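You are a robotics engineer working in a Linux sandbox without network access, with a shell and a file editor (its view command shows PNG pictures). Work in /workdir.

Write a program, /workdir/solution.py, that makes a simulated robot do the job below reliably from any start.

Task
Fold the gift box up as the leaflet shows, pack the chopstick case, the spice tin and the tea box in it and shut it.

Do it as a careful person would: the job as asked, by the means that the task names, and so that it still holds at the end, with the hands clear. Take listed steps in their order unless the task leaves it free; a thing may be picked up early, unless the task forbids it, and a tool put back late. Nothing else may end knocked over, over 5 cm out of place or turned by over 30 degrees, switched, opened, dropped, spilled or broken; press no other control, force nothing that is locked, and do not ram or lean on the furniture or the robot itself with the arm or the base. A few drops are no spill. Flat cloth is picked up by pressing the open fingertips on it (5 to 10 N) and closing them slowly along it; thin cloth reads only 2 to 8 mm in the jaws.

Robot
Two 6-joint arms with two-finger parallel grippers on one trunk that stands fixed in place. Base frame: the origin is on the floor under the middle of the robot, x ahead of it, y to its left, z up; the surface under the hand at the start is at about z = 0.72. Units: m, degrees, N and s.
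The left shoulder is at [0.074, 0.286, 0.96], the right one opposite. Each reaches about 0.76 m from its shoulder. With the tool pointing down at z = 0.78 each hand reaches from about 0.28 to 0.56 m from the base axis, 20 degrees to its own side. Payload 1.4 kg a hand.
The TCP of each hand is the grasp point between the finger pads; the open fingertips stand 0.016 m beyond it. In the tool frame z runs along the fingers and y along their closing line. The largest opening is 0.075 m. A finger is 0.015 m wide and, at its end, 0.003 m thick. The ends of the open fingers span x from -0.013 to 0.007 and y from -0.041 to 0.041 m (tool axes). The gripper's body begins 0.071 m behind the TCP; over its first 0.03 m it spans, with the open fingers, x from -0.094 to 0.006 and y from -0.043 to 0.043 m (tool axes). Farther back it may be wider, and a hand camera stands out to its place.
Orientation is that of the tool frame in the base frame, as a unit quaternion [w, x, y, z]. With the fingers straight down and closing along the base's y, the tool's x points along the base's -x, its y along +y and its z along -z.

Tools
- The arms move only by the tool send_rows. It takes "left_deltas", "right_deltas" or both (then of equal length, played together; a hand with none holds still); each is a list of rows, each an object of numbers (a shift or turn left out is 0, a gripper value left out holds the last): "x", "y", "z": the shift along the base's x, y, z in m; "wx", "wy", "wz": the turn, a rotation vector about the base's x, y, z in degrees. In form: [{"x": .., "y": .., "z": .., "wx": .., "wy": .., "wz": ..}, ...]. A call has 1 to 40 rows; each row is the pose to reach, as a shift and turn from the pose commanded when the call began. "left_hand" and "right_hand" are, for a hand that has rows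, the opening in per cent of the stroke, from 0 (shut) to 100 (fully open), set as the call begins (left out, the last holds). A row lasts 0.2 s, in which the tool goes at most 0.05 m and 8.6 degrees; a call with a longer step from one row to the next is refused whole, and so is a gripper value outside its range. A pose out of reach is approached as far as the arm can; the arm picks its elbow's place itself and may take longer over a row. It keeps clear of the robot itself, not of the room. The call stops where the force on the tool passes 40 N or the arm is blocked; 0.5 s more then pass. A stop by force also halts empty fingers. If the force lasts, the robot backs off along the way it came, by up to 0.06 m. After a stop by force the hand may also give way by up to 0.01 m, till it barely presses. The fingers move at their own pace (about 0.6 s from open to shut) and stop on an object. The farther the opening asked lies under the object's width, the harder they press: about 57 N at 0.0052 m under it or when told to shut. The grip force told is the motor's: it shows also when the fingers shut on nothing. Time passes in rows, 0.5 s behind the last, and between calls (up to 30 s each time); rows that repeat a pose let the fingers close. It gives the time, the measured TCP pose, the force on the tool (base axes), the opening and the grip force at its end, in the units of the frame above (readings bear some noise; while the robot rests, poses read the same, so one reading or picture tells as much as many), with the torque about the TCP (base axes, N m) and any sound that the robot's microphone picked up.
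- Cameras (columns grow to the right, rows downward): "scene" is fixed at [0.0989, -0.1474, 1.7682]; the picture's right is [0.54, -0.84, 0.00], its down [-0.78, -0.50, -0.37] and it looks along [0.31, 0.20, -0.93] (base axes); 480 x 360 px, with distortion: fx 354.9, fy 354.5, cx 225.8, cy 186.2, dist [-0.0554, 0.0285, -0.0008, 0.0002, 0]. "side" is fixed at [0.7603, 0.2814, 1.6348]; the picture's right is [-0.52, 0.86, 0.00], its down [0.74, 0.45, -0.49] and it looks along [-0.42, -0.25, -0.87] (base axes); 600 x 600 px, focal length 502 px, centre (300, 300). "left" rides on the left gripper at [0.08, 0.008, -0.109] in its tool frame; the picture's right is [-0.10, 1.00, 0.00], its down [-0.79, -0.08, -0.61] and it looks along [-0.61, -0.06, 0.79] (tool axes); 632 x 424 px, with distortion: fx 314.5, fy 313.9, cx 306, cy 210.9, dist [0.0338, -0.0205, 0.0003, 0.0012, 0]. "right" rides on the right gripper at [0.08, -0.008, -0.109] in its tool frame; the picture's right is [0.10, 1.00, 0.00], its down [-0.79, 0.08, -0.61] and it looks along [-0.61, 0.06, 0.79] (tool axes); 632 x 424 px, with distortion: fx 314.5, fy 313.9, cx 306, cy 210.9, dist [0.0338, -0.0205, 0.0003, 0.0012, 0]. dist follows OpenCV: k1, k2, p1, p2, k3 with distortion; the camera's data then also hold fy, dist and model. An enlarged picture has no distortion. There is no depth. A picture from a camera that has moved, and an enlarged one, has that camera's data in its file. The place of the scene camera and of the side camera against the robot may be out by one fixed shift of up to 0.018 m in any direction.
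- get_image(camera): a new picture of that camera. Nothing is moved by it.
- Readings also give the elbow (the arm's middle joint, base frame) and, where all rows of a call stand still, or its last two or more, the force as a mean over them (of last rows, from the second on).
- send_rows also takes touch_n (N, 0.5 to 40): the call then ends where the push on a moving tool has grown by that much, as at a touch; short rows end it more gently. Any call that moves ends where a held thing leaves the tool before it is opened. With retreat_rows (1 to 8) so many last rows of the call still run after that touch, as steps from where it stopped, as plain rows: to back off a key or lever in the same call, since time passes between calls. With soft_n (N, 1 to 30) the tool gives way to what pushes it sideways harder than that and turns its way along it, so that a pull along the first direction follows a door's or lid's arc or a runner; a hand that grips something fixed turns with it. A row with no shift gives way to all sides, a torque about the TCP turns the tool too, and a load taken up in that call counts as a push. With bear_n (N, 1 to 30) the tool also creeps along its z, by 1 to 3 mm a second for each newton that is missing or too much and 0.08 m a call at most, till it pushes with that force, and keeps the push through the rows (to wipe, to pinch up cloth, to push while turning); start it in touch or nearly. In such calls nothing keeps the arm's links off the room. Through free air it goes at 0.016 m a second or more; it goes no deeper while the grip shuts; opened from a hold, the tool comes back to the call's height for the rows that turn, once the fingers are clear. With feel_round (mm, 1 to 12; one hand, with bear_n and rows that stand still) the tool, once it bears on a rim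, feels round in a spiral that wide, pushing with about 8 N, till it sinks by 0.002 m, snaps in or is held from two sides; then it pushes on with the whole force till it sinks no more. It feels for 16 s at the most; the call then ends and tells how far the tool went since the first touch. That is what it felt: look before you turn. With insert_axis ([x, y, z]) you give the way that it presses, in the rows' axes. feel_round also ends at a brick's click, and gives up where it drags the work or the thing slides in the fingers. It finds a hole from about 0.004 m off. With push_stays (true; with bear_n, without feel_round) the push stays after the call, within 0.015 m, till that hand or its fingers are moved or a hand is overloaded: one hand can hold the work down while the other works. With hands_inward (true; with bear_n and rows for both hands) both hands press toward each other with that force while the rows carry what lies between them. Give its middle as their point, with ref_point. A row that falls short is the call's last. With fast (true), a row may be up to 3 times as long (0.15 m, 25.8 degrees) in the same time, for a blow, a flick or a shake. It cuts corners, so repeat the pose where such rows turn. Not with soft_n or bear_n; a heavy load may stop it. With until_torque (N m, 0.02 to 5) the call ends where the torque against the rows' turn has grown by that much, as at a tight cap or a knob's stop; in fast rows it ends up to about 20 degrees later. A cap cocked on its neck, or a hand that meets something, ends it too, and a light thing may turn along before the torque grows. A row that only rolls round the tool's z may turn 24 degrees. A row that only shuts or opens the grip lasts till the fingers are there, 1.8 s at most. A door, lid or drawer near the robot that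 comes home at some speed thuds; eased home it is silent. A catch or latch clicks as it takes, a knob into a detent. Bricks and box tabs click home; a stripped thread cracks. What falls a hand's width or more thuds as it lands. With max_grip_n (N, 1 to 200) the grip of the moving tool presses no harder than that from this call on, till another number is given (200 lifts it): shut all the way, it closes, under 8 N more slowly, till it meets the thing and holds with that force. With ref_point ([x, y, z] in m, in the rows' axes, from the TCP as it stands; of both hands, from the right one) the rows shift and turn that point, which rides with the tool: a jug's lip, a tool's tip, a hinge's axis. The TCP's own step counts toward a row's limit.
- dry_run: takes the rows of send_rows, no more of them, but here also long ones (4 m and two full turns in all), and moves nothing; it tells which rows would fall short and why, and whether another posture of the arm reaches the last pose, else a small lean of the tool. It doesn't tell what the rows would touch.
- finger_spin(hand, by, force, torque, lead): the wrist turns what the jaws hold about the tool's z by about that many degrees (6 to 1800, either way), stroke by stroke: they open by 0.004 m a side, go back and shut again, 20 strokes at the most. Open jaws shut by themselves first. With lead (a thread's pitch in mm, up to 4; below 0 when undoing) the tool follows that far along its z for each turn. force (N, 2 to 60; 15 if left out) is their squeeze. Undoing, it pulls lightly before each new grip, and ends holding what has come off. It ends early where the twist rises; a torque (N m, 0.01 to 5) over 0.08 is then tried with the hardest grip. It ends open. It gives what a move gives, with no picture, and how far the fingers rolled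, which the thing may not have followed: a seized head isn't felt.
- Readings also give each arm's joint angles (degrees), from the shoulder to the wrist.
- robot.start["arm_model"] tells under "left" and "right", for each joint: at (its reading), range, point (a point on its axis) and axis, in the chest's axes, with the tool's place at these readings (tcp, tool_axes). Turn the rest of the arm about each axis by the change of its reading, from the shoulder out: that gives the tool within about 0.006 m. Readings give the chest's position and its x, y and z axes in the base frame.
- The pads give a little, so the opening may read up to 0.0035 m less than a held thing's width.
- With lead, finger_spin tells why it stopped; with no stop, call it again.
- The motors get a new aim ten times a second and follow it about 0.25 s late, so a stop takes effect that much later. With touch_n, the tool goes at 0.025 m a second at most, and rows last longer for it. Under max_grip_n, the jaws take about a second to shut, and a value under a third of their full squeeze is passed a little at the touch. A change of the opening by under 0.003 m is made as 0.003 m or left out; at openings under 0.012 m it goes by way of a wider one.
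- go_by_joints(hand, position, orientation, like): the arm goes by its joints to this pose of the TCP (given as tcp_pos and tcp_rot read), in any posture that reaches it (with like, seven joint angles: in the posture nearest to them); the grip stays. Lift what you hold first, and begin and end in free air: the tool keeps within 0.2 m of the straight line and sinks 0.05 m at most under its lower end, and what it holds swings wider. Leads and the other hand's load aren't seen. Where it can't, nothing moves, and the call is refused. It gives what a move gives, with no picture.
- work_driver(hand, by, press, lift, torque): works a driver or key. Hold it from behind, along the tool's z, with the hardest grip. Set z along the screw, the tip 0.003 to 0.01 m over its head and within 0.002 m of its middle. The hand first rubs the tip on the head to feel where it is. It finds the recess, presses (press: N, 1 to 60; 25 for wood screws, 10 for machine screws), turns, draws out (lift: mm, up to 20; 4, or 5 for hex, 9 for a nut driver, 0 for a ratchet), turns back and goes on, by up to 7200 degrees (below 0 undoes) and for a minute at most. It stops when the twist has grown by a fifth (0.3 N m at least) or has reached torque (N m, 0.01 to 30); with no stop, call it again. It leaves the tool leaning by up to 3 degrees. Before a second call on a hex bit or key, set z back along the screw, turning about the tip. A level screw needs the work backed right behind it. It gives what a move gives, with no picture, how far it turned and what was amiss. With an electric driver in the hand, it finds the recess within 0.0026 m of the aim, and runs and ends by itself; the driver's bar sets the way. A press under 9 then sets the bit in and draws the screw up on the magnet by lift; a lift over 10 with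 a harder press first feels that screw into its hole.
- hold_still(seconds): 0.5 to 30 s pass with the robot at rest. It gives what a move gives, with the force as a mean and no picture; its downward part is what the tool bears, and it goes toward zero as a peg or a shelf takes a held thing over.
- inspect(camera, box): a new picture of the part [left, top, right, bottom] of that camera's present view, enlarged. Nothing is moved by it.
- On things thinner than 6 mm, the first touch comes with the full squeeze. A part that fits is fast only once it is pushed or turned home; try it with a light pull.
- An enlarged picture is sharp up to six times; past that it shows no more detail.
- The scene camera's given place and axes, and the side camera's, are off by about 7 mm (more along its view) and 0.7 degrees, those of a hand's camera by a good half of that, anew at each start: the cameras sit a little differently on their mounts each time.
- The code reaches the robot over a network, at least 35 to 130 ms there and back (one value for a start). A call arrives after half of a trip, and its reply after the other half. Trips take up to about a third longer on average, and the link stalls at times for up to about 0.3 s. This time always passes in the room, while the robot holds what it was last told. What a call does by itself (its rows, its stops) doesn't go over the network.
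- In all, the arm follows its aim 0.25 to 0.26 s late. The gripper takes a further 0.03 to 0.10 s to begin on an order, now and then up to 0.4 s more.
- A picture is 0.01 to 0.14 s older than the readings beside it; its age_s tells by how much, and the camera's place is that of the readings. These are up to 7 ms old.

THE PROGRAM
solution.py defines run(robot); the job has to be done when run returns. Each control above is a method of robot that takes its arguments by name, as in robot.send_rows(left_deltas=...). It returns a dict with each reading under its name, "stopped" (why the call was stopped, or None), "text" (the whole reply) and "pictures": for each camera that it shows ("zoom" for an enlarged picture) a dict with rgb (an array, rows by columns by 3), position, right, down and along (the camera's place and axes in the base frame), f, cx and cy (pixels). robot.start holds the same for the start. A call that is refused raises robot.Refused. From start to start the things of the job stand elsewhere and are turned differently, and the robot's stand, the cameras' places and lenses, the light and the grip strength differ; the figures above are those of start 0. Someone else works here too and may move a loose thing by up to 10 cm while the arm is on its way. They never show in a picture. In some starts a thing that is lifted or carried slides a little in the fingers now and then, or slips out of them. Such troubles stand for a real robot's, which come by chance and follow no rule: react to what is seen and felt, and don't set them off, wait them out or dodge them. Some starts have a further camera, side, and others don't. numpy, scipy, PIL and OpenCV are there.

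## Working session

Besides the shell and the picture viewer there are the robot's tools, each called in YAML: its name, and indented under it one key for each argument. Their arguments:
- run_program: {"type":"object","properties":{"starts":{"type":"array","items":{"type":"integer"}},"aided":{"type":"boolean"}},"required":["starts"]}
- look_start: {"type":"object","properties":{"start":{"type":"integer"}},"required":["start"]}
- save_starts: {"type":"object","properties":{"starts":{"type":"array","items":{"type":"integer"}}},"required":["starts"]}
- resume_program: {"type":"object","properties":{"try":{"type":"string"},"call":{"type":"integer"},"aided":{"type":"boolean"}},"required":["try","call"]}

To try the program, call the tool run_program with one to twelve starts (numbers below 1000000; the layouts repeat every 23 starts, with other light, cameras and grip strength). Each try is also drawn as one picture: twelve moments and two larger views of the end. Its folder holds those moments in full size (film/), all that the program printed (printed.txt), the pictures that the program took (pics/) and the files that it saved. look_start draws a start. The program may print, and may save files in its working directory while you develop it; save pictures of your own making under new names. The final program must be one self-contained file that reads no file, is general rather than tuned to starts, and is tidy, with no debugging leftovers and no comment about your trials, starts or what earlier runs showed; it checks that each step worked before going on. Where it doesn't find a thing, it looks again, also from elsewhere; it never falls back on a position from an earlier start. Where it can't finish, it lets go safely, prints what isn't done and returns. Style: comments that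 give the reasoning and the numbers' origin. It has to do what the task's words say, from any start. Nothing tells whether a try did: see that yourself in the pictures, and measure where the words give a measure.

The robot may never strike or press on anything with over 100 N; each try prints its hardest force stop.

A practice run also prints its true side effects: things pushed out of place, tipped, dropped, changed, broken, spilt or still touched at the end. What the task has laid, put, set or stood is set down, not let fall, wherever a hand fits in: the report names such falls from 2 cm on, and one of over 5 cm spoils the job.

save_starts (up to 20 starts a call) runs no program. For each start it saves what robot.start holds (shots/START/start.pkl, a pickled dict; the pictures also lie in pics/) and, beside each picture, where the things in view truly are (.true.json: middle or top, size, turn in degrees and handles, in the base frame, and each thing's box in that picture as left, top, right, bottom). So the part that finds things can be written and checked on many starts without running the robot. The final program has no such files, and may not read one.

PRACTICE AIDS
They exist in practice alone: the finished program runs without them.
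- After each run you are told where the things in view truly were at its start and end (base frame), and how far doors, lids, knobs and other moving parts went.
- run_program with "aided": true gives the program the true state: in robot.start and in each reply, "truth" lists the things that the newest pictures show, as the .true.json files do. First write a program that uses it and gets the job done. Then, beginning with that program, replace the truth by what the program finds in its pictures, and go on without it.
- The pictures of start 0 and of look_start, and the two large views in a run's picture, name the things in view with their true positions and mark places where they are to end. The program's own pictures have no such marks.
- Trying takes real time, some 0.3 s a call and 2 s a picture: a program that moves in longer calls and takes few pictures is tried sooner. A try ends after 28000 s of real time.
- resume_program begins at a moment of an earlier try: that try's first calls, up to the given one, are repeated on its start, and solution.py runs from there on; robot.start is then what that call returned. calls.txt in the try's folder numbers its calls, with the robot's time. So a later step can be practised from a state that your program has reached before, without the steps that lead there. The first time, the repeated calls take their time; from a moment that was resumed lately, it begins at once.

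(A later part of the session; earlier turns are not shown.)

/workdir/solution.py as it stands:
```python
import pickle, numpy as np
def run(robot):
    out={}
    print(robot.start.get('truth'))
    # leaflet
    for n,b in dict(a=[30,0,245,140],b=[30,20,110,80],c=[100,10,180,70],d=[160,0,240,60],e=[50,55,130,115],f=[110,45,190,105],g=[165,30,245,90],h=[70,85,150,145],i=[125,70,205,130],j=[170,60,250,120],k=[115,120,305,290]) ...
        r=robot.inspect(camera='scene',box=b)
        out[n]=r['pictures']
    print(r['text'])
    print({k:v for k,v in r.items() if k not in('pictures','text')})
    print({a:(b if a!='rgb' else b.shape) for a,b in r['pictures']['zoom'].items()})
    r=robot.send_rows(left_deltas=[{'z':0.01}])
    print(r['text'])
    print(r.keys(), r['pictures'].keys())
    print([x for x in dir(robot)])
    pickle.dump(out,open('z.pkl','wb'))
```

run_program:
  starts: [18]
  aided: true

```text
start 18: the program ran to its end; ended at 2 s after 12 calls; force stops 0; side effects: none; picture: runs/003_start18/film.png
truly, at the start (base frame, m): gift box middle [0.56, -0.128, 0.721], turned 73.0 degrees; chopstick case middle [0.484, 0.2, 0.728], turned -4.0 degrees; gift box inside top [0.556, -0.127, 0.722], turned 73.0 degrees; spice tin middle [0.41, -0.491, 0.729], turned 117.0 degrees; tea box middle [0.38, -0.299, 0.729], turned -9.0 degrees; gift box tuck flap middle [0.315, -0.054, 0.721], turned to -0.0 degrees (shut 90.0, open 0.0); gift box right lid wing middle [0.424, 0.024, 0.721], turned to 0.0 degrees (shut 90.0, open 0.0); gift box lid middle [0.394, -0.078, 0.721], turned to -0.0 degrees (shut 90.0, open 0.0); gift box left lid wing middle [0.362, -0.179, 0.721], turned to 0.0 degrees (shut 90.0, open 0.0); gift box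 right back ear middle [0.511, 0.005, 0.721], turned to 0.0 degrees (shut 90.0, open 0.0); gift box back wall middle [0.476, -0.103, 0.721], turned to -0.0 degrees (shut 90.0, open 0.0); gift box left back ear middle [0.445, -0.211, 0.721], turned to 0.0 degrees (shut 90.0, open 0.0); gift box left inner wall middle [0.505, -0.308, 0.721], turned to 0.0 degrees (shut 90.0, open 0.0); gift box left wall top middle [0.515, -0.276, 0.721], turned to 0.0 degrees (shut 90.0, open 0.0); gift box left outer wall middle [0.524, -0.245, 0.721], turned to -0.0 degrees (shut 90.0, open 0.0); gift box right outer wall middle [0.595, -0.011, 0.721], turned to -0.0 degrees (shut 90.0, open 0.0)
truly, at the end (base frame, m): gift box middle [0.56, -0.128, 0.721], turned 73.0 degrees; chopstick case middle [0.484, 0.2, 0.728], turned -4.0 degrees; gift box inside top [0.556, -0.127, 0.722], turned 73.0 degrees; spice tin middle [0.41, -0.491, 0.729], turned 117.0 degrees; tea box middle [0.38, -0.299, 0.729], turned -9.0 degrees; gift box tuck flap middle [0.315, -0.054, 0.721], turned to -0.0 degrees (shut 90.0, open 0.0); gift box right lid wing middle [0.424, 0.024, 0.721], turned to 0.0 degrees (shut 90.0, open 0.0); gift box lid middle [0.394, -0.078, 0.721], turned to -0.0 degrees (shut 90.0, open 0.0); gift box left lid wing middle [0.362, -0.179, 0.721], turned to 0.0 degrees (shut 90.0, open 0.0); gift box right back ear middle [0.511, 0.005, 0.721], turned to 0.0 degrees (shut 90.0, open 0.0); gift box back wall middle [0.476, -0.103, 0.721], turned to -0.0 degrees (shut 90.0, open 0.0); gift box left back ear middle [0.445, -0.211, 0.721], turned to 0.0 degrees (shut 90.0, open 0.0); gift box left inner wall middle [0.505, -0.308, 0.721], turned to 0.0 degrees (shut 90.0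, open 0.0); gift box left wall top middle [0.515, -0.276, 0.721], turned to 0.0 degrees (shut 90.0, open 0.0); gift box left outer wall middle [0.524, -0.245, 0.721], turned to -0.0 degrees (shut 90.0, open 0.0); gift box right outer wall middle [0.595, -0.011, 0.721], turned to -0.0 degrees (shut 90.0, open 0.0)
truly, parts that move: gift box tuck flap turns from 90 (shut) to 0 (open) degrees: -0 at the start, -0 to -0 on the way, -0 at the end; gift box right lid wing turns from 90 (shut) to 0 (open) degrees: 0 at the start, 0 to 0 on the way, 0 at the end; gift box lid turns from 90 (shut) to 0 (open) degrees: -0 at the start, -0 to -0 on the way, -0 at the end; gift box left lid wing turns from 90 (shut) to 0 (open) degrees: 0 at the start, 0 to 0 on the way, 0 at the end; gift box right back ear turns from 90 (shut) to 0 (open) degrees: 0 at the start, 0 to 0 on the way, 0 at the end; gift box back wall turns from 90 (shut) to 0 (open) degrees: -0 at the start, -0 to -0 on the way, -0 at the end; gift box left back ear turns from 90 (shut) to 0 (open) degrees: 0 at the start, 0 to 0 on the way, 0 at the end; gift box left inner wall turns from 90 (shut) to 0 (open) degrees: 0 at the start, 0 to 0 on the way, 0 at the end
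'centre': [0.515, -0.276, 0.721], 'moves': 'turns', 'axis': [-0.96, 0.29, 0.0], 'pivot': [0.515, -0.274, 0.721], 'now': 0.0, 'shut_open': [90.0, 0.0]}, {'name': 'gift box left outer wall', 'centre': [0.524, -0.245, 0.721], 'moves': 'turns', 'axis': [-0.96, 0.29, 0.0], 'pivot': [0.533, -0.215, 0.721], 'now': -0.0, 'shut_open': [90.0, 0.0]}, {'name': 'gift box right outer wall', 'centre': [0.595, -0.011, 0.721], 'moves': 'turns', 'axis': [0.96, -0.29, 0.0], 'pivot': [0.586, -0.041, 0.721], 'now': -0.0, 'shut_open': [90.0, 0.0]}]}
{'position': array([ 0.3595, -0.0801,  1.7393]), 'right': array([-0.3246, -0.9459,  0.    ]), 'down': array([-0.933 ,  0.3201, -0.1641]), 'along': array([ 0.1553, -0.0533, -0.9864]), 'f': 805.8, 'cx': 273.4, 'cy': 139.1, 'age_s': 0.017, 'rgb': (358, 480, 3)}
time_s: 1.8
left_tcp_pos: [0.2709, 0.0327, 0.9356]
left_tcp_rot: [0.005, 0.01, 1.0, 0.001]
left_ft_force: [-1.5, 0.6, -1.3]
left_ft_torque: [-0.03, -0.08, 0.0]
left_grip_width: 0.0749
left_gripper_force: 0.1
left_joint angles: [46.7, 21.8, 0.0, 88.5, 69.3, 90.5, 45.6]
left_elbow: [0.1411, 0.2138, 1.2048]
right_tcp_pos: [0.2822, -0.2758, 1.0168]
right_tcp_rot: [0.0, 0.0, 1.0, 0.007]
right_ft_force: [0.7, 0.9, 0.2]
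right_ft_torque: [0.01, -0.01, 0.01]
right_grip_width: 0.0749
right_gripper_force: 0.0
right_joint angles: [4.7, -0.6, 0.0, 96.9, 83.7, 89.2, 4.7]
right_elbow: [0.077, -0.2991, 1.2241]
left joints allow a turn about the tool's z of: [170.0, -70.0]
chest position: [0.0001, 0.0001, 0.9597]
chest axes: [[1.0, 0.0, 0.0], [0.0, 1.0, 0.0], [0.0, 0.0, 1.0]]
dict_keys(['stopped', 'text', 'time_s', 'left_tcp_pos', 'left_tcp_rot', 'left_ft_force', 'left_ft_torque', 'left_grip_width', 'left_gripper_force', 'left_joint angles', 'left_elbow', 'right_tcp_pos', 'right_tcp_rot', 'right_ft_force', 'right_ft_torque', 'right_grip_width', 'right_gripper_force', 'right_joint angles', 'right_elbow', "left joints allow a turn about the tool's z of", 'chest position', 'chest axes', 'truth', 'pictures']) dict_keys([])
['Refused', '__class__', '__copy__', '__deepcopy__', '__delattr__', '__dict__', '__dir__', '__doc__', '__eq__', '__firstlineno__', '__format__', '__ge__', '__getattr__', '__getattribute__', '__getstate__', '__gt__', '__hash__', '__init__', '__init_subclass__', '__le__', '__lt__', '__module__', '__ne__', '__new__', '__reduce__', '__reduce_ex__', '__repr__', '__setattr__', '__sizeof__', '__static_attributes__', '__str__', '__subclasshook__', '__weakref__', '_answer', '_n', 'start']
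```

```bash
cd /workdir; ls -R runs | head -60; cat runs/003_start18/calls.txt; python3 -c "
import pickle,numpy as np,cv2
from PIL import Image
o=pickle.load(open('runs/003_start18/z.pkl','rb'))
ims=[cv2.resize(o[k]['zoom']['rgb'],(560,420),interpolation=cv2.INTER_CUBIC) for k in 'bcdefghij']
Image.fromarray(np.vstack([np.hstack(ims[r*3:r*3+3]) for r in range(3)])).save('dev/leaf.png')
Image.fromarray(np.hstack([cv2.resize(o[k]['zoom']['rgb'],(960,720),interpolation=cv2.INTER_CUBIC) for k in 'ak'])).save('dev/leaf2.png')
"
```

```text
runs:
003_start18

runs/003_start18:
calls.txt
film
film.png
pics
printed.txt
solution.py
z.pkl

runs/003_start18/film:
00_0s.png
01_0s.png
02_0s.png
03_0s.png
04_0s.png
05_0s.png
06_2s.png
07_2s.png
08_2s.png
09_2s.png
10_2s.png
11_2s.png

runs/003_start18/pics:
000_left.json
000_left.png
000_right.json
000_right.png
000_scene.json
000_scene.png
000_side.json
000_side.png
001_zoom.json
001_zoom.png
002_zoom.json
002_zoom.png
003_zoom.json
003_zoom.png
004_zoom.json
004_zoom.png
005_zoom.json
005_zoom.png
006_zoom.json
006_zoom.png
007_zoom.json
007_zoom.png
008_zoom.json
008_zoom.png
009_zoom.json
009_zoom.png
010_zoom.json
010_zoom.png
011_zoom.json
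011_zoom.png
1 0.1 s inspect
2 0.1 s inspect
3 0.2 s inspect
4 0.3 s inspect
5 0.4 s inspect
6 0.5 s inspect
7 0.6 s inspect
8 0.7 s inspect
9 0.7 s inspect
10 0.8 s inspect
11 1.0 s inspect
12 1.8 s send_rows
```

View /workdir/dev/leaf.png

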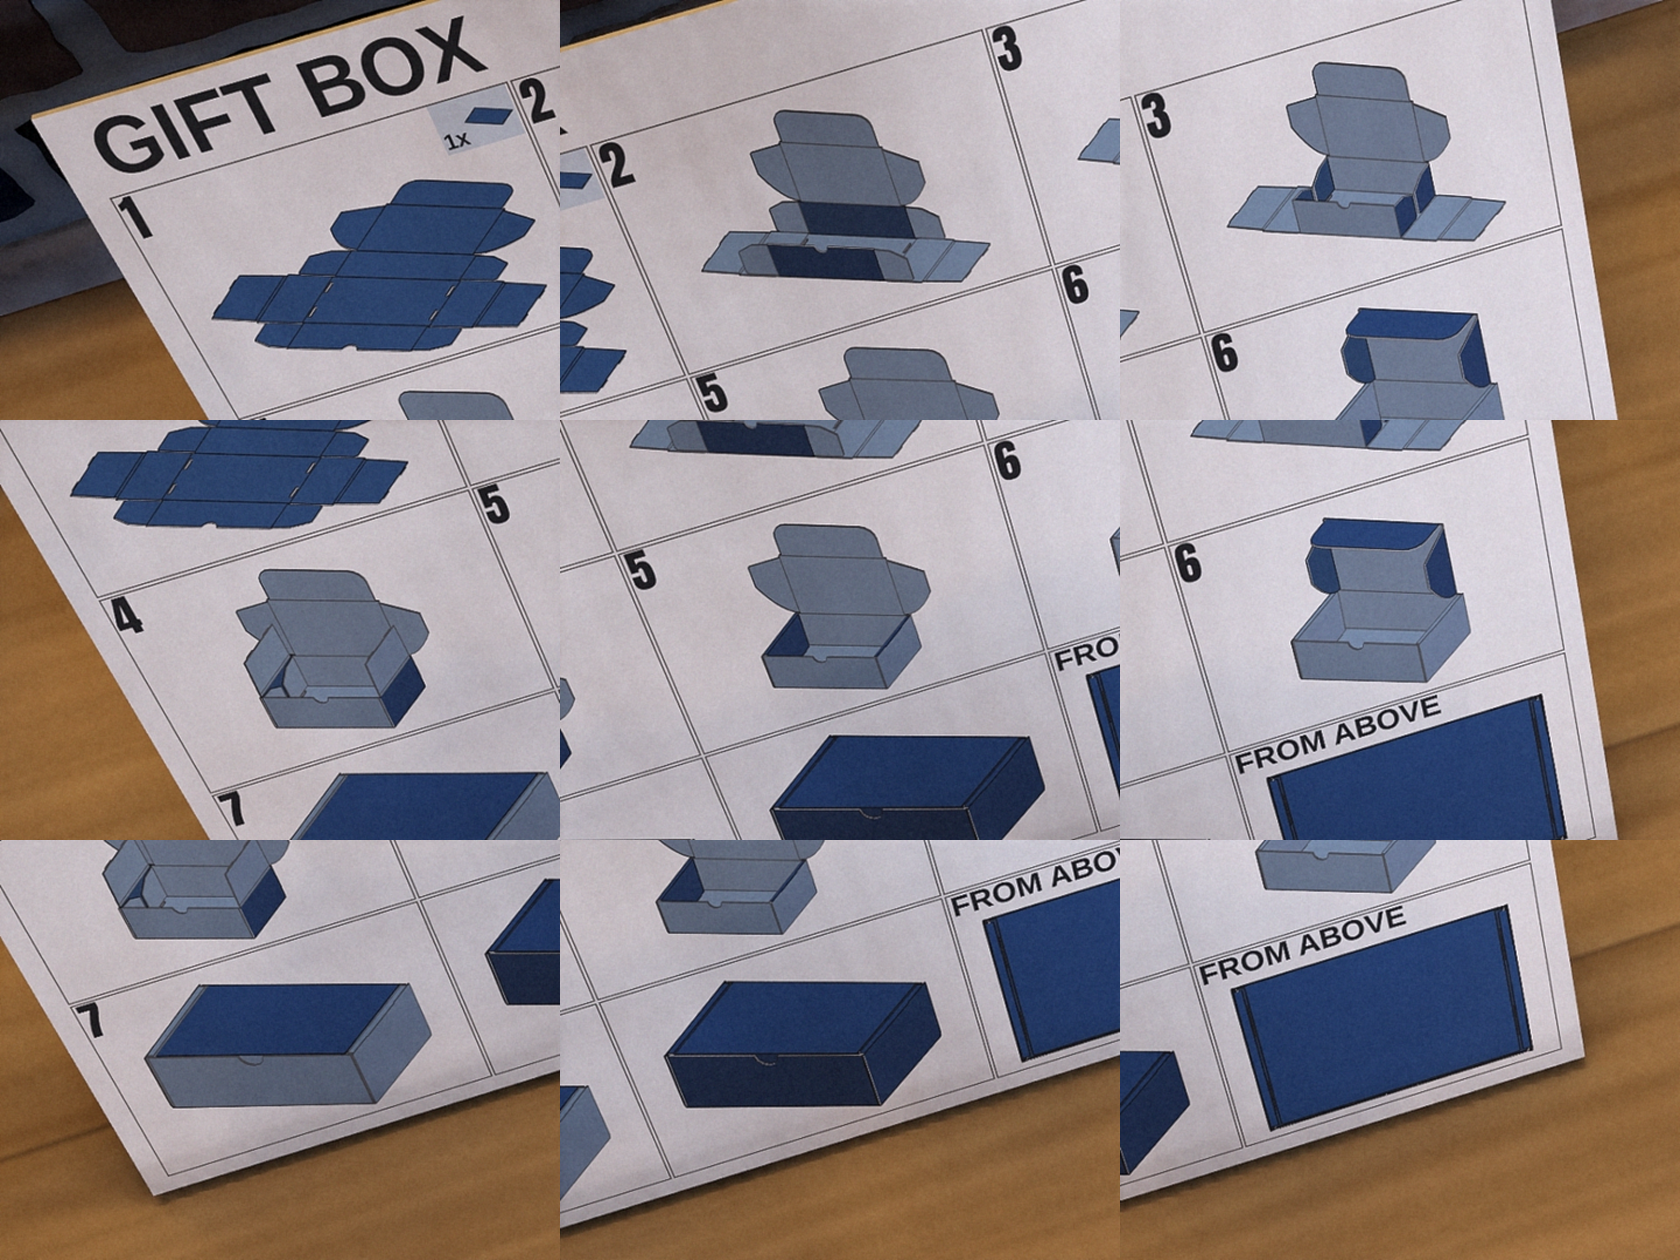

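View /workdir/dev/leaf2.png

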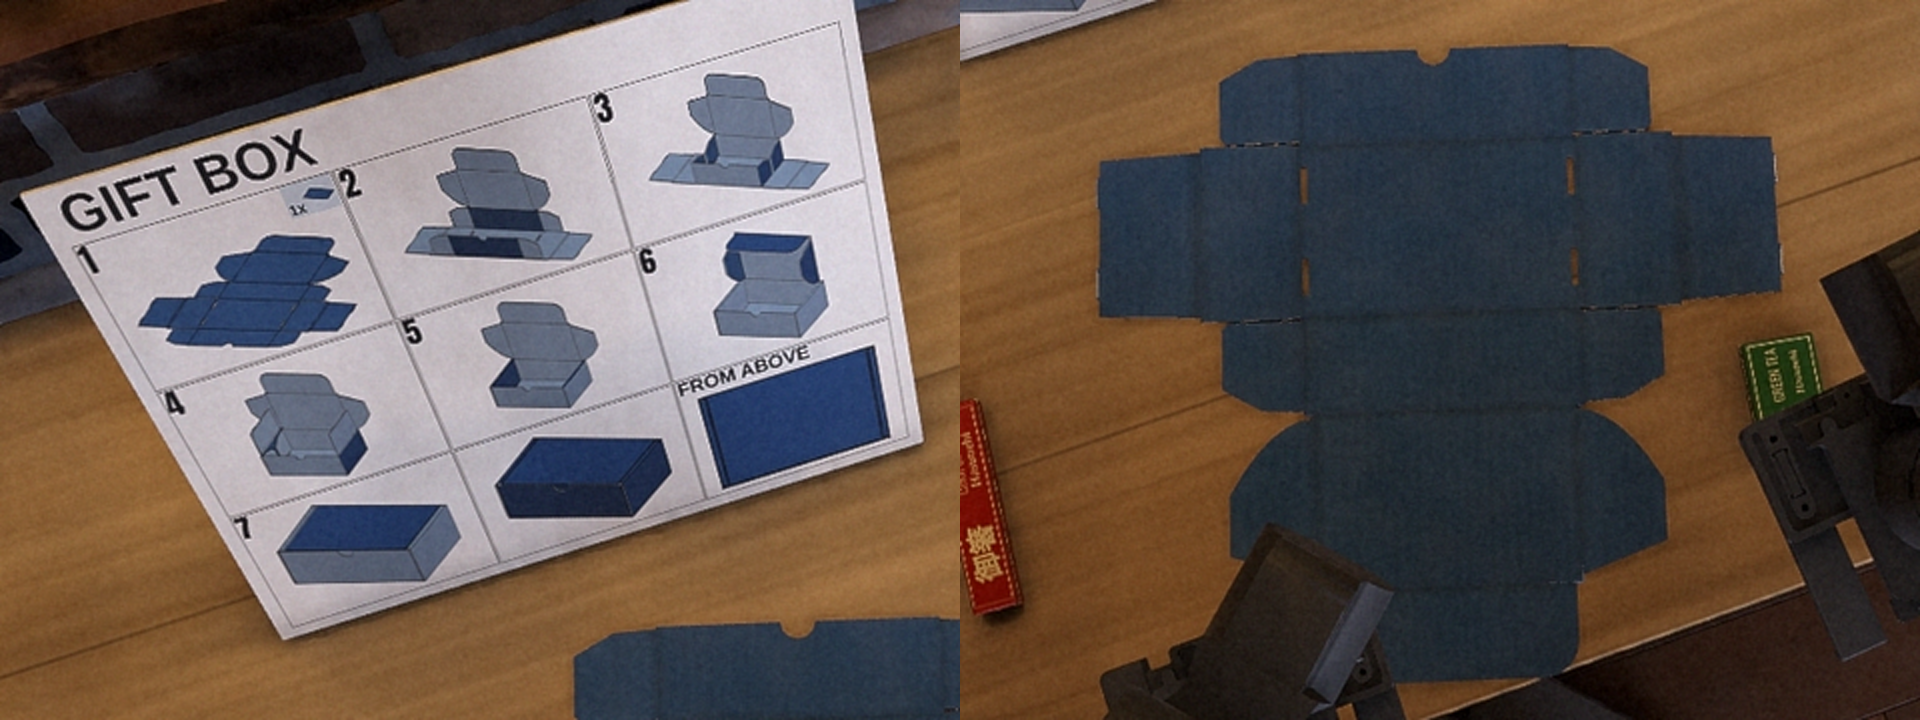

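```bash
cd /workdir; cat > dev/geom0.py <<'E'
import json,pickle,glob,numpy as np,collections
acc=collections.defaultdict(list)
for i in range(23):
    T={}
    for f in glob.glob(f'shots/{i}/pics/*.true.json'):
        th=json.load(open(f))['things']
        for t in th: T[t['name']]=t
    b=T['gift box'];c=np.array(b['centre']);a=np.radians(b['yaw'])
    R=np.array([[np.cos(a),-np.sin(a),0],[np.sin(a),np.cos(a),0],[0,0,1]])
    for n,t in T.items():
        if 'pivot' in t:
            acc[n,'pivot'].append((np.array(t['pivot'])-c)@R)
            acc[n,'centre'].append((np.array(t['centre'])-c)@R)
            acc[n,'axis'].append(np.array(t['axis'])@R/1000)
            if 'handles' in t: acc[n,'handle'].append((np.array(t['handles'][0])-c)@R)
        if 'top' in t: acc[n,'top'].append((np.array(t['top'])-c)@R)
    if i==0: print(set(T))
for k in sorted(acc): print(k,len(acc[k]),np.round(np.mean(acc[k],0)*1000,1),np.round(np.std(acc[k],0)*1000,1))
from scipy.spatial.transform import Rotation as Ro
for i in (0,5):
  s=pickle.load(open(f'shots/{i}/start.pkl','rb'))
  for h in('left','right'):
    m=s['arm_model'][h]
    P=np.array(m['point']+[m['tcp']]);A=np.array(m['axis']);X=np.array(m['tool_axes'])
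    ref=[0,0,0,90,90,90,0]
    for j in range(7):
        if j==2: continue
        R=Ro.from_rotvec(A[j]/np.linalg.norm(A[j])*np.radians(ref[j]-m['at'][j])).as_matrix()
        P[j+1:]=(P[j+1:]-P[j])@R.T+P[j];A[j+1:]=A[j+1:]@R.T;X=X@R.T
    print(h,np.round(P,4).tolist(),np.round(A,3).tolist(),np.round(X,3).tolist())
s=pickle.load(open(f'shots/18/start.pkl','rb'));print(s['text'])
E
python3 dev/geom0.py; python3 -c "import mujoco" ; python3 -c "import matplotlib"; python3 -c "import numba"; which gcc g++ cc; python3 -V
```

```text
{'tea box', 'gift box left front ear', 'gift box right lid wing', 'gift box', 'gift box left back ear', 'gift box lid', 'gift box left wall top', 'gift box left outer wall', 'chopstick case', 'gift box inside', 'gift box front wall', 'gift box back wall', 'gift box left lid wing', 'gift box left inner wall', 'spice tin', 'gift box tuck flap'}
('gift box back wall', 'axis') 19 [1. 0. 0.] [0. 0. 0.]
('gift box back wall', 'centre') 19 [-0.1 87.2  0. ] [0.5 0.4 0. ]
('gift box back wall', 'pivot') 19 [ 0.1 56.   0. ] [0.4 0.4 0. ]
('gift box front wall', 'axis') 17 [-1.  0.  0.] [0. 0. 0.]
('gift box front wall', 'centre') 17 [  0.1 -86.7   0. ] [0.6 0.4 0. ]
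('gift box front wall', 'pivot') 17 [ -0.1 -56.    0. ] [0.5 0.4 0. ]
('gift box inside', 'top') 23 [0. 4. 1.] [0.5 0.4 0. ]
('gift box left back ear', 'axis') 16 [-0.  1.  0.] [0. 0. 0.]
('gift box left back ear', 'centre') 16 [-113.2   85.3    0. ] [0.5 0.7 0. ]
('gift box left back ear', 'handle') 16 [-132.4   81.3    0. ] [0.5 0.7 0. ]
('gift box left back ear', 'pivot') 16 [-88.5  87.4   0. ] [0.4 0.5 0. ]
('gift box left front ear', 'axis') 16 [0. 1. 0.] [0. 0. 0.]
('gift box left front ear', 'centre') 16 [-113.4  -85.1    0. ] [0.5 0.5 0. ]
('gift box left front ear', 'handle') 16 [-132.4  -81.3    0. ] [0.5 0.3 0. ]
('gift box left front ear', 'pivot') 16 [-88.4 -87.3   0. ] [0.4 0.3 0. ]
('gift box left inner wall', 'axis') 14 [0. 1. 0.] [0. 0. 0.]
('gift box left inner wall', 'centre') 14 [-188.2    0.4    0. ] [0.4 0.6 0. ]
('gift box left inner wall', 'handle') 14 [-211.1    0.5    0. ] [0.4 0.5 0. ]
('gift box left inner wall', 'pivot') 14 [-157.6    0.3    0. ] [0.4 0.7 0. ]
('gift box left lid wing', 'axis') 14 [-0.  1.  0.] [0. 0. 0.]
('gift box left lid wing', 'centre') 14 [-106.  174.    0.] [1.  0.6 0. ]
('gift box left lid wing', 'handle') 14 [-128.8  185.3    0. ] [1.  0.7 0. ]
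('gift box left lid wing', 'pivot') 14 [-82.7 171.9   0. ] [0.8 0.4 0. ]
('gift box left outer wall', 'axis') 17 [0. 1. 0.] [0. 0. 0.]
('gift box left outer wall', 'centre') 17 [-122.2    0.3    0. ] [0.3 0.4 0. ]
('gift box left outer wall', 'pivot') 17 [-90.8   0.2   0. ] [0.4 0.5 0. ]
('gift box left wall top', 'axis') 16 [0. 1. 0.] [0. 0. 0.]
('gift box left wall top', 'centre') 16 [-155.3    0.4    0. ] [0.4 0.5 0. ]
('gift box left wall top', 'pivot') 16 [-152.7    0.2    0. ] [0.4 0.5 0. ]
('gift box lid', 'axis') 14 [1. 0. 0.] [0. 0. 0.]
('gift box lid', 'centre') 14 [ -0.3 172.8   0. ] [1.  0.4 0. ]
('gift box lid', 'pivot') 14 [ -0.2 117.9   0. ] [0.7 0.4 0. ]
('gift box right back ear', 'axis') 18 [ 0. -1.  0.] [0. 0. 0.]
('gift box right back ear', 'centre') 18 [113.2  85.5   0. ] [0.6 0.7 0. ]
('gift box right back ear', 'handle') 18 [132.4  81.7   0. ] [0.5 0.8 0. ]
('gift box right back ear', 'pivot') 18 [88.3 87.7  0. ] [0.6 0.5 0. ]
('gift box right front ear', 'axis') 13 [-0. -1.  0.] [0. 0. 0.]
('gift box right front ear', 'centre') 13 [113.3 -85.3   0. ] [0.7 0.6 0. ]
('gift box right front ear', 'handle') 13 [132.3 -81.5   0. ] [0.6 0.8 0. ]
('gift box right front ear', 'pivot') 13 [ 88.3 -87.5   0. ] [0.7 0.7 0. ]
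('gift box right inner wall', 'axis') 14 [ 0. -1.  0.] [0. 0. 0.]
('gift box right inner wall', 'centre') 14 [1.882e+02 1.000e-01 0.000e+00] [0.2 1.  0. ]
('gift box right inner wall', 'handle') 14 [2.11e+02 1.00e-01 0.00e+00] [0.3 1.3 0. ]
('gift box right inner wall', 'pivot') 14 [157.7   0.2   0. ] [0.4 0.8 0. ]
('gift box right lid wing', 'axis') 19 [ 0. -1.  0.] [0. 0. 0.]
('gift box right lid wing', 'centre') 19 [105.8 174.1   0. ] [1.  0.6 0. ]
('gift box right lid wing', 'handle') 19 [128.4 185.5   0. ] [1.  0.9 0. ]
('gift box right lid wing', 'pivot') 19 [ 82.5 172.    0. ] [0.8 0.6 0. ]
('gift box right outer wall', 'axis') 17 [ 0. -1.  0.] [0. 0. 0.]
('gift box right outer wall', 'centre') 17 [122.1   0.2   0. ] [0.3 0.7 0. ]
('gift box right outer wall', 'pivot') 17 [90.7  0.1  0. ] [0.3 0.6 0. ]
('gift box right wall top', 'axis') 16 [-0. -1.  0.] [0. 0. 0.]
('gift box right wall top', 'centre') 16 [155.3   0.2   0. ] [0.3 0.9 0. ]
('gift box right wall top', 'pivot') 16 [1.528e+02 1.000e-01 0.000e+00] [0.4 0.8 0. ]
('gift box tuck flap', 'axis') 13 [1. 0. 0.] [0. 0. 0.]
('gift box tuck flap', 'centre') 13 [-2.000e-01  2.556e+02  0.000e+00] [1.3 0.3 0. ]
('gift box tuck flap', 'handle') 13 [-1.000e-01  2.756e+02  0.000e+00] [1.4 0.4 0. ]
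('gift box tuck flap', 'pivot') 13 [-2.000e-01  2.276e+02  0.000e+00] [1.2 0.3 0. ]
left [[0.06, 0.3, -0.0409], [0.0799, 0.3, 0.0], [0.0799, 0.3, 0.0], [0.08, 0.3, 0.264], [0.325, 0.2999, 0.324], [0.3645, 0.3, 0.25], [0.325, 0.3, 0.2147], [0.281, 0.3001, 0.0837]] [[0.0, 0.0, -1.0], [0.0, 1.0, 0.0], [0.0, 0.0, 0.0], [0.0, 1.0, 0.0], [0.0, 1.0, 0.0], [1.0, -0.0, -0.0], [0.0, 0.0, 1.0]] [[-1.0, -0.0, 0.0], [-0.0, 1.0, -0.0], [-0.0, -0.0, -1.0]]
right [[0.06, -0.3, -0.0409], [0.08, -0.3, 0.0], [0.08, -0.3, 0.0], [0.08, -0.3, 0.264], [0.325, -0.3, 0.324], [0.3645, -0.3, 0.25], [0.325, -0.3, 0.2147], [0.2809, -0.3, 0.0837]] [[0.0, 0.0, 1.0], [0.0, 1.0, 0.0], [0.0, 0.0, 0.0], [0.0, 1.0, -0.0], [0.0, 1.0, 0.0], [-1.0, 0.0, 0.0], [-0.0, 0.0, -1.0]] [[-1.0, -0.0, 0.0], [-0.0, 1.0, 0.0], [-0.0, 0.0, -1.0]]
left [[0.06, 0.3, -0.0409], [0.08, 0.3, -0.0], [0.08, 0.3, -0.0], [0.08, 0.3, 0.264], [0.325, 0.3, 0.3239], [0.3645, 0.3, 0.25], [0.325, 0.3, 0.2146], [0.2809, 0.3, 0.0837]] [[0.0, 0.0, -1.0], [-0.0, 1.0, 0.0], [0.0, 0.0, 0.0], [-0.0, 1.0, -0.0], [-0.0, 1.0, -0.0], [1.0, 0.0, -0.0], [0.0, -0.0, 1.0]] [[-1.0, -0.0, 0.0], [-0.0, 1.0, 0.0], [-0.0, 0.0, -1.0]]
right [[0.06, -0.3, -0.0409], [0.08, -0.3, 0.0], [0.08, -0.3, 0.0], [0.08, -0.3, 0.264], [0.325, -0.3, 0.324], [0.3645, -0.3, 0.25], [0.325, -0.3, 0.2147], [0.2809, -0.3, 0.0837]] [[0.0, 0.0, 1.0], [0.0, 1.0, 0.0], [0.0, 0.0, 0.0], [0.0, 1.0, 0.0], [0.0, 1.0, 0.0], [-1.0, 0.0, 0.0], [-0.0, -0.0, -1.0]] [[-1.0, -0.0, 0.0], [-0.0, 1.0, -0.0], [-0.0, -0.0, -1.0]]
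time_s: 0.0
left_tcp_pos: [0.2715, 0.032, 0.9315]
left_tcp_rot: [0.007, 0.009, 1.0, -0.001]
left_ft_force: [-0.6, -0.4, 0.3]
left_ft_torque: [-0.03, -0.03, -0.04]
left_grip_width: 0.0749
left_gripper_force: 0.0
left_joint angles: [46.7, 21.8, 0.0, 89.3, 68.2, 90.5, 45.6]
left_elbow: [0.1411, 0.2138, 1.2048]
right_tcp_pos: [0.2821, -0.2757, 1.0168]
right_tcp_rot: [0.0, -0.001, 1.0, 0.007]
right_ft_force: [-0.2, -1.1, 0.0]
right_ft_torque: [0.0, -0.02, -0.04]
right_grip_width: 0.0749
right_gripper_force: 0.0
right_joint angles: [4.8, -0.6, 0.0, 96.9, 83.7, 89.2, 4.7]
right_elbow: [0.077, -0.2991, 1.2241]
chest position: [0.0001, 0.0001, 0.9597]
chest axes: [[1.0, -0.0002, 0.0], [0.0002, 1.0, 0.0], [0.0, 0.0, 1.0]]
Python 3.13.15Traceback (most recent call last):
  File "<string>", line 1, in <module>
    import matplotlib
ModuleNotFoundError: No module named 'matplotlib'
Traceback (most recent call last):
  File "<string>", line 1, in <module>
    import numba
ModuleNotFoundError: No module named 'numba'
which: no gcc in (/usr/local/sbin:/usr/local/bin:/usr/sbin:/usr/bin:/sbin:/bin)
which: no g++ in (/usr/local/sbin:/usr/local/bin:/usr/sbin:/usr/bin:/sbin:/bin)
which: no cc in (/usr/local/sbin:/usr/local/bin:/usr/sbin:/usr/bin:/sbin:/bin)
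```

```bash
cd /workdir; python3 -c "import mujoco; print(mujoco.__version__)"; cat > dev/rect0.py <<'E'
import pickle,numpy as np,cv2
from PIL import Image
o=pickle.load(open('runs/003_start18/z.pkl','rb'))
p=o['k']['zoom']
c=np.array([0.56,-0.128]);a=np.radians(73.1)
s=0.0003
xs=np.arange(-0.24,0.24,s);ys=np.arange(0.30,-0.14,-s)
X,Y=np.meshgrid(xs,ys)
W=np.stack([c[0]+X*np.cos(a)-Y*np.sin(a),c[1]+X*np.sin(a)+Y*np.cos(a),0*X+0.7215],-1)-p['position']
z=W@p['along'];u=p['f']*(W@p['right'])/z+p['cx'];v=p['f']*(W@p['down'])/z+p['cy']
im=cv2.remap(p['rgb'],u.astype('f4'),v.astype('f4'),cv2.INTER_CUBIC)
im=np.clip(im*1.7,0,255).astype('u1')
for x in np.arange(-0.22,0.23,0.02):
    i=int((x+0.24)/s);im[::4,i]=255;cv2.putText(im,'%d'%round(x*1000),(i,15),0,0.5,(255,255,255))
for y in np.arange(-0.12,0.3,0.02):
    i=int((0.3-y)/s);im[i,::4]=255;cv2.putText(im,'%d'%round(y*1000),(0,i),0,0.5,(255,255,255))
Image.fromarray(im).save('dev/t.png')
E
python3 dev/rect0.py
```

```text
3.10.0
```

View /workdir/dev/t.png

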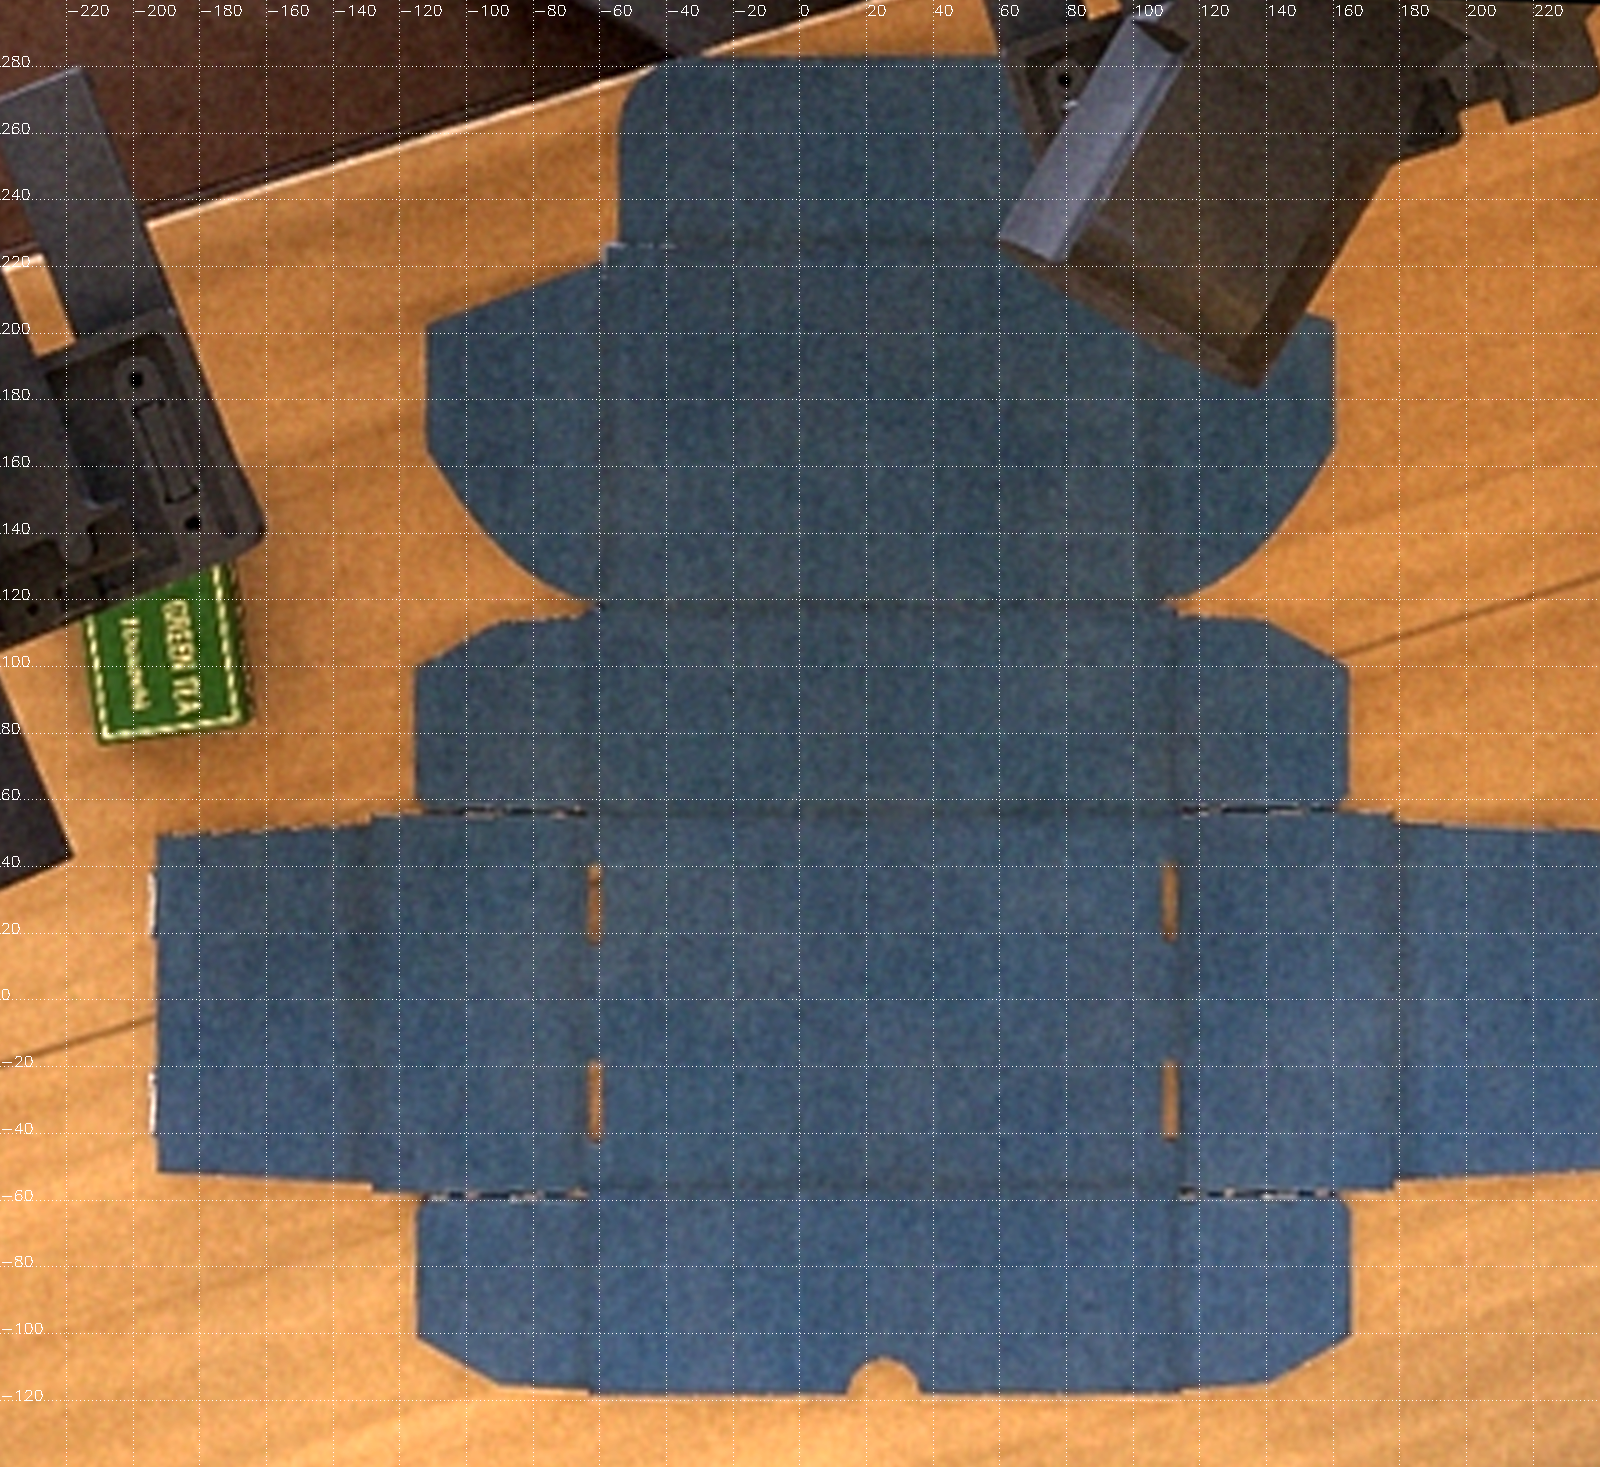

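```bash
cd /workdir
cat > dev/build.sh <<'E'
#!/bin/bash
cd /workdir/dev; cat "$@" > ../solution.py; python3 -c "import ast;ast.parse(open('/workdir/solution.py').read())"
E
cat > dev/kin.py <<'E'
import numpy as np, cv2, pickle
from scipy.spatial.transform import Rotation as Rot
rad, deg = np.radians, np.degrees
HANDS = ('left', 'right')
def unit(v):
    v = np.asarray(v, float); return v / np.linalg.norm(v)
def rotm(v):
    return cv2.Rodrigues(np.asarray(v, float))[0]
def rotv(R):
    return Rot.from_matrix(R).as_rotvec()
def pose(p, R=np.eye(3)):
    T = np.eye(4); T[:3, :3] = R; T[:3, 3] = p; return T
def turn(point, axis, degrees):
    R = rotm(np.asarray(axis, float) * rad(degrees)); p = np.asarray(point, float)
    return pose(p - R @ p, R)
def inv(T):
    return pose(-T[:3, :3].T @ T[:3, 3], T[:3, :3].T)
def apply(T, p):
    return np.asarray(p, float) @ T[:3, :3].T + T[:3, 3]
def axes(z, x):
    z = unit(z); x = unit(np.asarray(x, float) - z * np.dot(x, z))
    return np.column_stack([x, np.cross(z, x), z])
def blend(A, B, t):
    return pose(A[:3, 3] + t * (B[:3, 3] - A[:3, 3]), rotm(t * rotv(B[:3, :3] @ A[:3, :3].T)) @ A[:3, :3])
def gap(A, B):
    return np.linalg.norm(A[:3, 3] - B[:3, 3]), deg(np.linalg.norm(rotv(A[:3, :3] @ B[:3, :3].T)))

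class Chain:
    def __init__(self, start, hand):
        m = start['arm_model'][hand]; live = [0, 1, 3, 4, 5, 6]
        chest = np.array(start['chest position'])
        self.at = np.array(m['at'])[live]; self.range = np.array(m['range'])[live]
        self.point = np.array(m['point'])[live] + chest
        self.axis = np.array([unit(m['axis'][j]) for j in live])
        U, _, V = np.linalg.svd(np.array(m['tool_axes']).T)
        self.tool = pose(m['tcp'] + chest, U @ V)
    def fk(self, q, full=False):
        T = np.eye(4); P = []; A = []
        for j in range(6):
            P.append(apply(T, self.point[j])); A.append(T[:3, :3] @ self.axis[j])
            T = T @ turn(self.point[j], self.axis[j], q[j] - self.at[j])
        T = T @ self.tool
        return (T, np.array(P), np.array(A)) if full else T
    def jac(self, q):
        T, P, A = self.fk(q, True)
        return T, np.vstack([np.cross(A, T[:3, 3] - P).T, A.T])
    def ik(self, G, q=(35, 45, 80, 50, 90, 0)):
        q = np.array(q, float); w = np.array([1, 1, 1, .2, .2, .2])
        for _ in range(60):
            T, J = self.jac(q)
            e = np.r_[G[:3, 3] - T[:3, 3], rotv(G[:3, :3] @ T[:3, :3].T)] * w
            if np.linalg.norm(e) < 2e-4: break
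            J = J * w[:, None]
            d = deg(J.T @ np.linalg.solve(J @ J.T + 1e-4 * np.eye(6), e))
            q = np.clip(q + d * min(1, 25 / abs(d).max()), self.range[:, 0], self.range[:, 1])
        return q, np.linalg.norm(e)
E
cat > dev/mot0.py <<'E'

np.set_printoptions(precision=1, suppress=True, linewidth=200)
class Rig:
    def __init__(self, robot):
        self.robot = robot; self.r = robot.start
        self.cmd = {h: self.read(h) for h in HANDS}
        self.log = []
    def read(self, h):
        w, x, y, z = self.r[h + '_tcp_rot']
        return pose(self.r[h + '_tcp_pos'], Rot.from_quat([x, y, z, w]).as_matrix())
    def q(self, h):
        return np.array(self.r[h + '_joint angles'])[[0, 1, 3, 4, 5, 6]]
    def move(self, left=None, right=None, v=0.15, w=35, grip={}, **kw):
        paths = {h: [self.cmd[h]] + ([p] if isinstance(p, np.ndarray) else list(p)) for h, p in zip(HANDS, (left, right)) if p is not None}
        n = max(map(len, paths.values())); rows = {h: [] for h in paths}
        for p in paths.values(): p += [p[-1]] * (n - len(p))
        for i in range(n - 1):
            g = np.max([gap(p[i], p[i + 1]) for p in paths.values()], 0)
            k = max(1, int(np.ceil(max(g[0] / v, g[1] / w) / 0.2)))
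            for h, p in paths.items(): rows[h] += [blend(p[i], p[i + 1], (j + 1) / k) for j in range(k)]
        n = len(next(iter(rows.values())))
        for i in range(0, n, 40):
            a = dict(kw)
            for h in rows:
                C = self.cmd[h]
                a[h + '_deltas'] = [dict(zip(('x', 'y', 'z', 'wx', 'wy', 'wz'), map(float, np.r_[T[:3, 3] - C[:3, 3], deg(rotv(T[:3, :3] @ C[:3, :3].T))]))) for T in rows[h][i:i + 40]]
                if h in grip: a[h + '_hand'] = grip[h]
            self.r = self.robot.send_rows(**a)
            for h in rows: self.cmd[h] = rows[h][i:i + 40][-1]
            extra = [l for l in self.r['text'].split('\n') if not l.startswith(('time_s', 'left_', 'right_', 'chest', 'left joints allow', 'right joints allow'))]
            if extra or self.r['stopped']: print('   !', self.r['stopped'], extra)
            if self.r['stopped']: break
        return self.r
    def say(self, h, tag=''):
        T = self.read(h); C = self.cmd[h]
        print(tag, h[0], 'p', T[:3, 3] * 1e3, 'err', (T[:3, 3] - C[:3, 3]) * 1e3, deg(rotv(T[:3, :3] @ C[:3, :3].T)), 'F', self.r[h + '_ft_force'], 'q', self.q(h).round())
    def zoom(self, cam, p, size, tag=''):
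        c = self.robot.start['pictures'][cam] if cam in self.robot.start['pictures'] else None
        if c is None:
            c = self.robot.get_image(camera=cam)['pictures'][cam]; self.robot.start['pictures'][cam] = c
        d = np.asarray(p) - c['position']; z = d @ c['along']
        u = c['f'] * (d @ c['right']) / z + c['cx']; v = c['f'] * (d @ c['down']) / z + c['cy']; s = c['f'] * size / z / 2
        H, W = c['rgb'].shape[:2]; sx = s * W / H
        r = self.robot.inspect(camera=cam, box=[int(max(0, u - sx)), int(max(0, v - s)), int(min(W, u + sx)), int(min(H, v + s))])
        self.keep(tag, r); return r
    def pic(self, cam, tag=''):
        r = self.robot.get_image(camera=cam); self.keep(tag, r); return r
    def keep(self, tag, r):
        self.log.append(dict(tag=tag, pic=next(iter(r['pictures'].values())), truth=r.get('truth'), r={k: v for k, v in self.r.items() if k not in ('pictures', 'truth')}, cmd=dict(self.cmd)))
    def save(self):
        pickle.dump(self.log, open('log.pkl', 'wb'))
def truth(r):
    return {t['name'].replace('gift box ', ''): t for t in r.get('truth', [])}
def angles(r):
    T = truth(r)
    s = ' '.join('%s=%.0f' % (''.join(w[0] for w in n.split()) if ' ' in n else n, t['now']) for n, t in sorted(T.items()) if abs(t.get('now', 0)) > 0.5)
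    b = T.get('gift box')
    return s + (' | box %s %s tilt %s' % (b['centre'], b['yaw'], b['tilt']) if b else '')
def boxframe(r):
    b = truth(r)['gift box']
    return pose([b['centre'][0], b['centre'][1], 0.72], rotm([0, 0, rad(b['yaw'])]))
DOWN = axes([0, 0, -1], [-1, 0, 0])
E
cat > dev/e1.py <<'E'
def run(robot):
    g = Rig(robot); B = boxframe(robot.start)
    g.move(left=pose([.25, .35, .9], DOWN), right=pose([.3, -.25, .9], DOWN)); g.say('left'); g.say('right')
    # gripper portraits
    for i, (x, o) in enumerate((([0, 0, -1], 100), ([0, 0, -1], 0), ([0, 1, 0], 0))):
        g.move(right=pose([.56, -.25, 1.12], axes([1, 0, 0.3], x)), grip={'right': o}); g.say('right')
        g.zoom('scene', [.50, -.25, 1.1], .2, 'grip'); g.pic('right', 'fingers')
    g.zoom('scene', [.42, -.25, 1.1], .35, 'grip')
    g.move(right=pose([.3, -.25, .9], DOWN))
    for p, yaw in (([.3, -.05, .88], 0), ([.3, -.05, .8], 45), ([.3, -.05, .76], 90), ([.35, 0.03, .78], 45), ([.42, 0.0, .78], 90), ([.25, 0.05, .78], 0)):
        g.move(right=pose(p, rotm([0, 0, rad(yaw)]) @ DOWN)); g.say('right'); g.pic('right', 'cal')
    for i in range(8):
        g.move(right=pose([0, 0, -.002]) @ g.cmd['right']); g.say('right', 'dn')
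    for i in range(8):
        g.move(right=pose([0, 0, .002]) @ g.cmd['right']); g.say('right', 'up')
    R = rotm([0, 0, rad(45)]) @ DOWN
    g.move(right=pose([.33, .05, .76], R)); g.say('right')
    g.move(right=pose([.33, .05, .71], R), v=.02, touch_n=5); g.say('right', 'touch'); print(g.r['text'])
    g.move(right=g.cmd['right']); g.say('right', 'still')
    g.move(right=g.cmd['right'], bear_n=6, push_stays=True); g.say('right', 'bear')
    g.move(right=[g.cmd['right']] * 8, bear_n=6, push_stays=True); g.say('right', 'bear')
    g.pic('right', 'cal')
    g.move(right=pose([0, 0, .03]) @ g.cmd['right']); g.say('right', 'up')
    print(robot.dry_run(right_deltas=[dict(x=.1), dict(x=.4)]))
    g.save()
E
chmod +x dev/build.sh; dev/build.sh kin.py mot0.py e1.py
```

```text
(no output)
```

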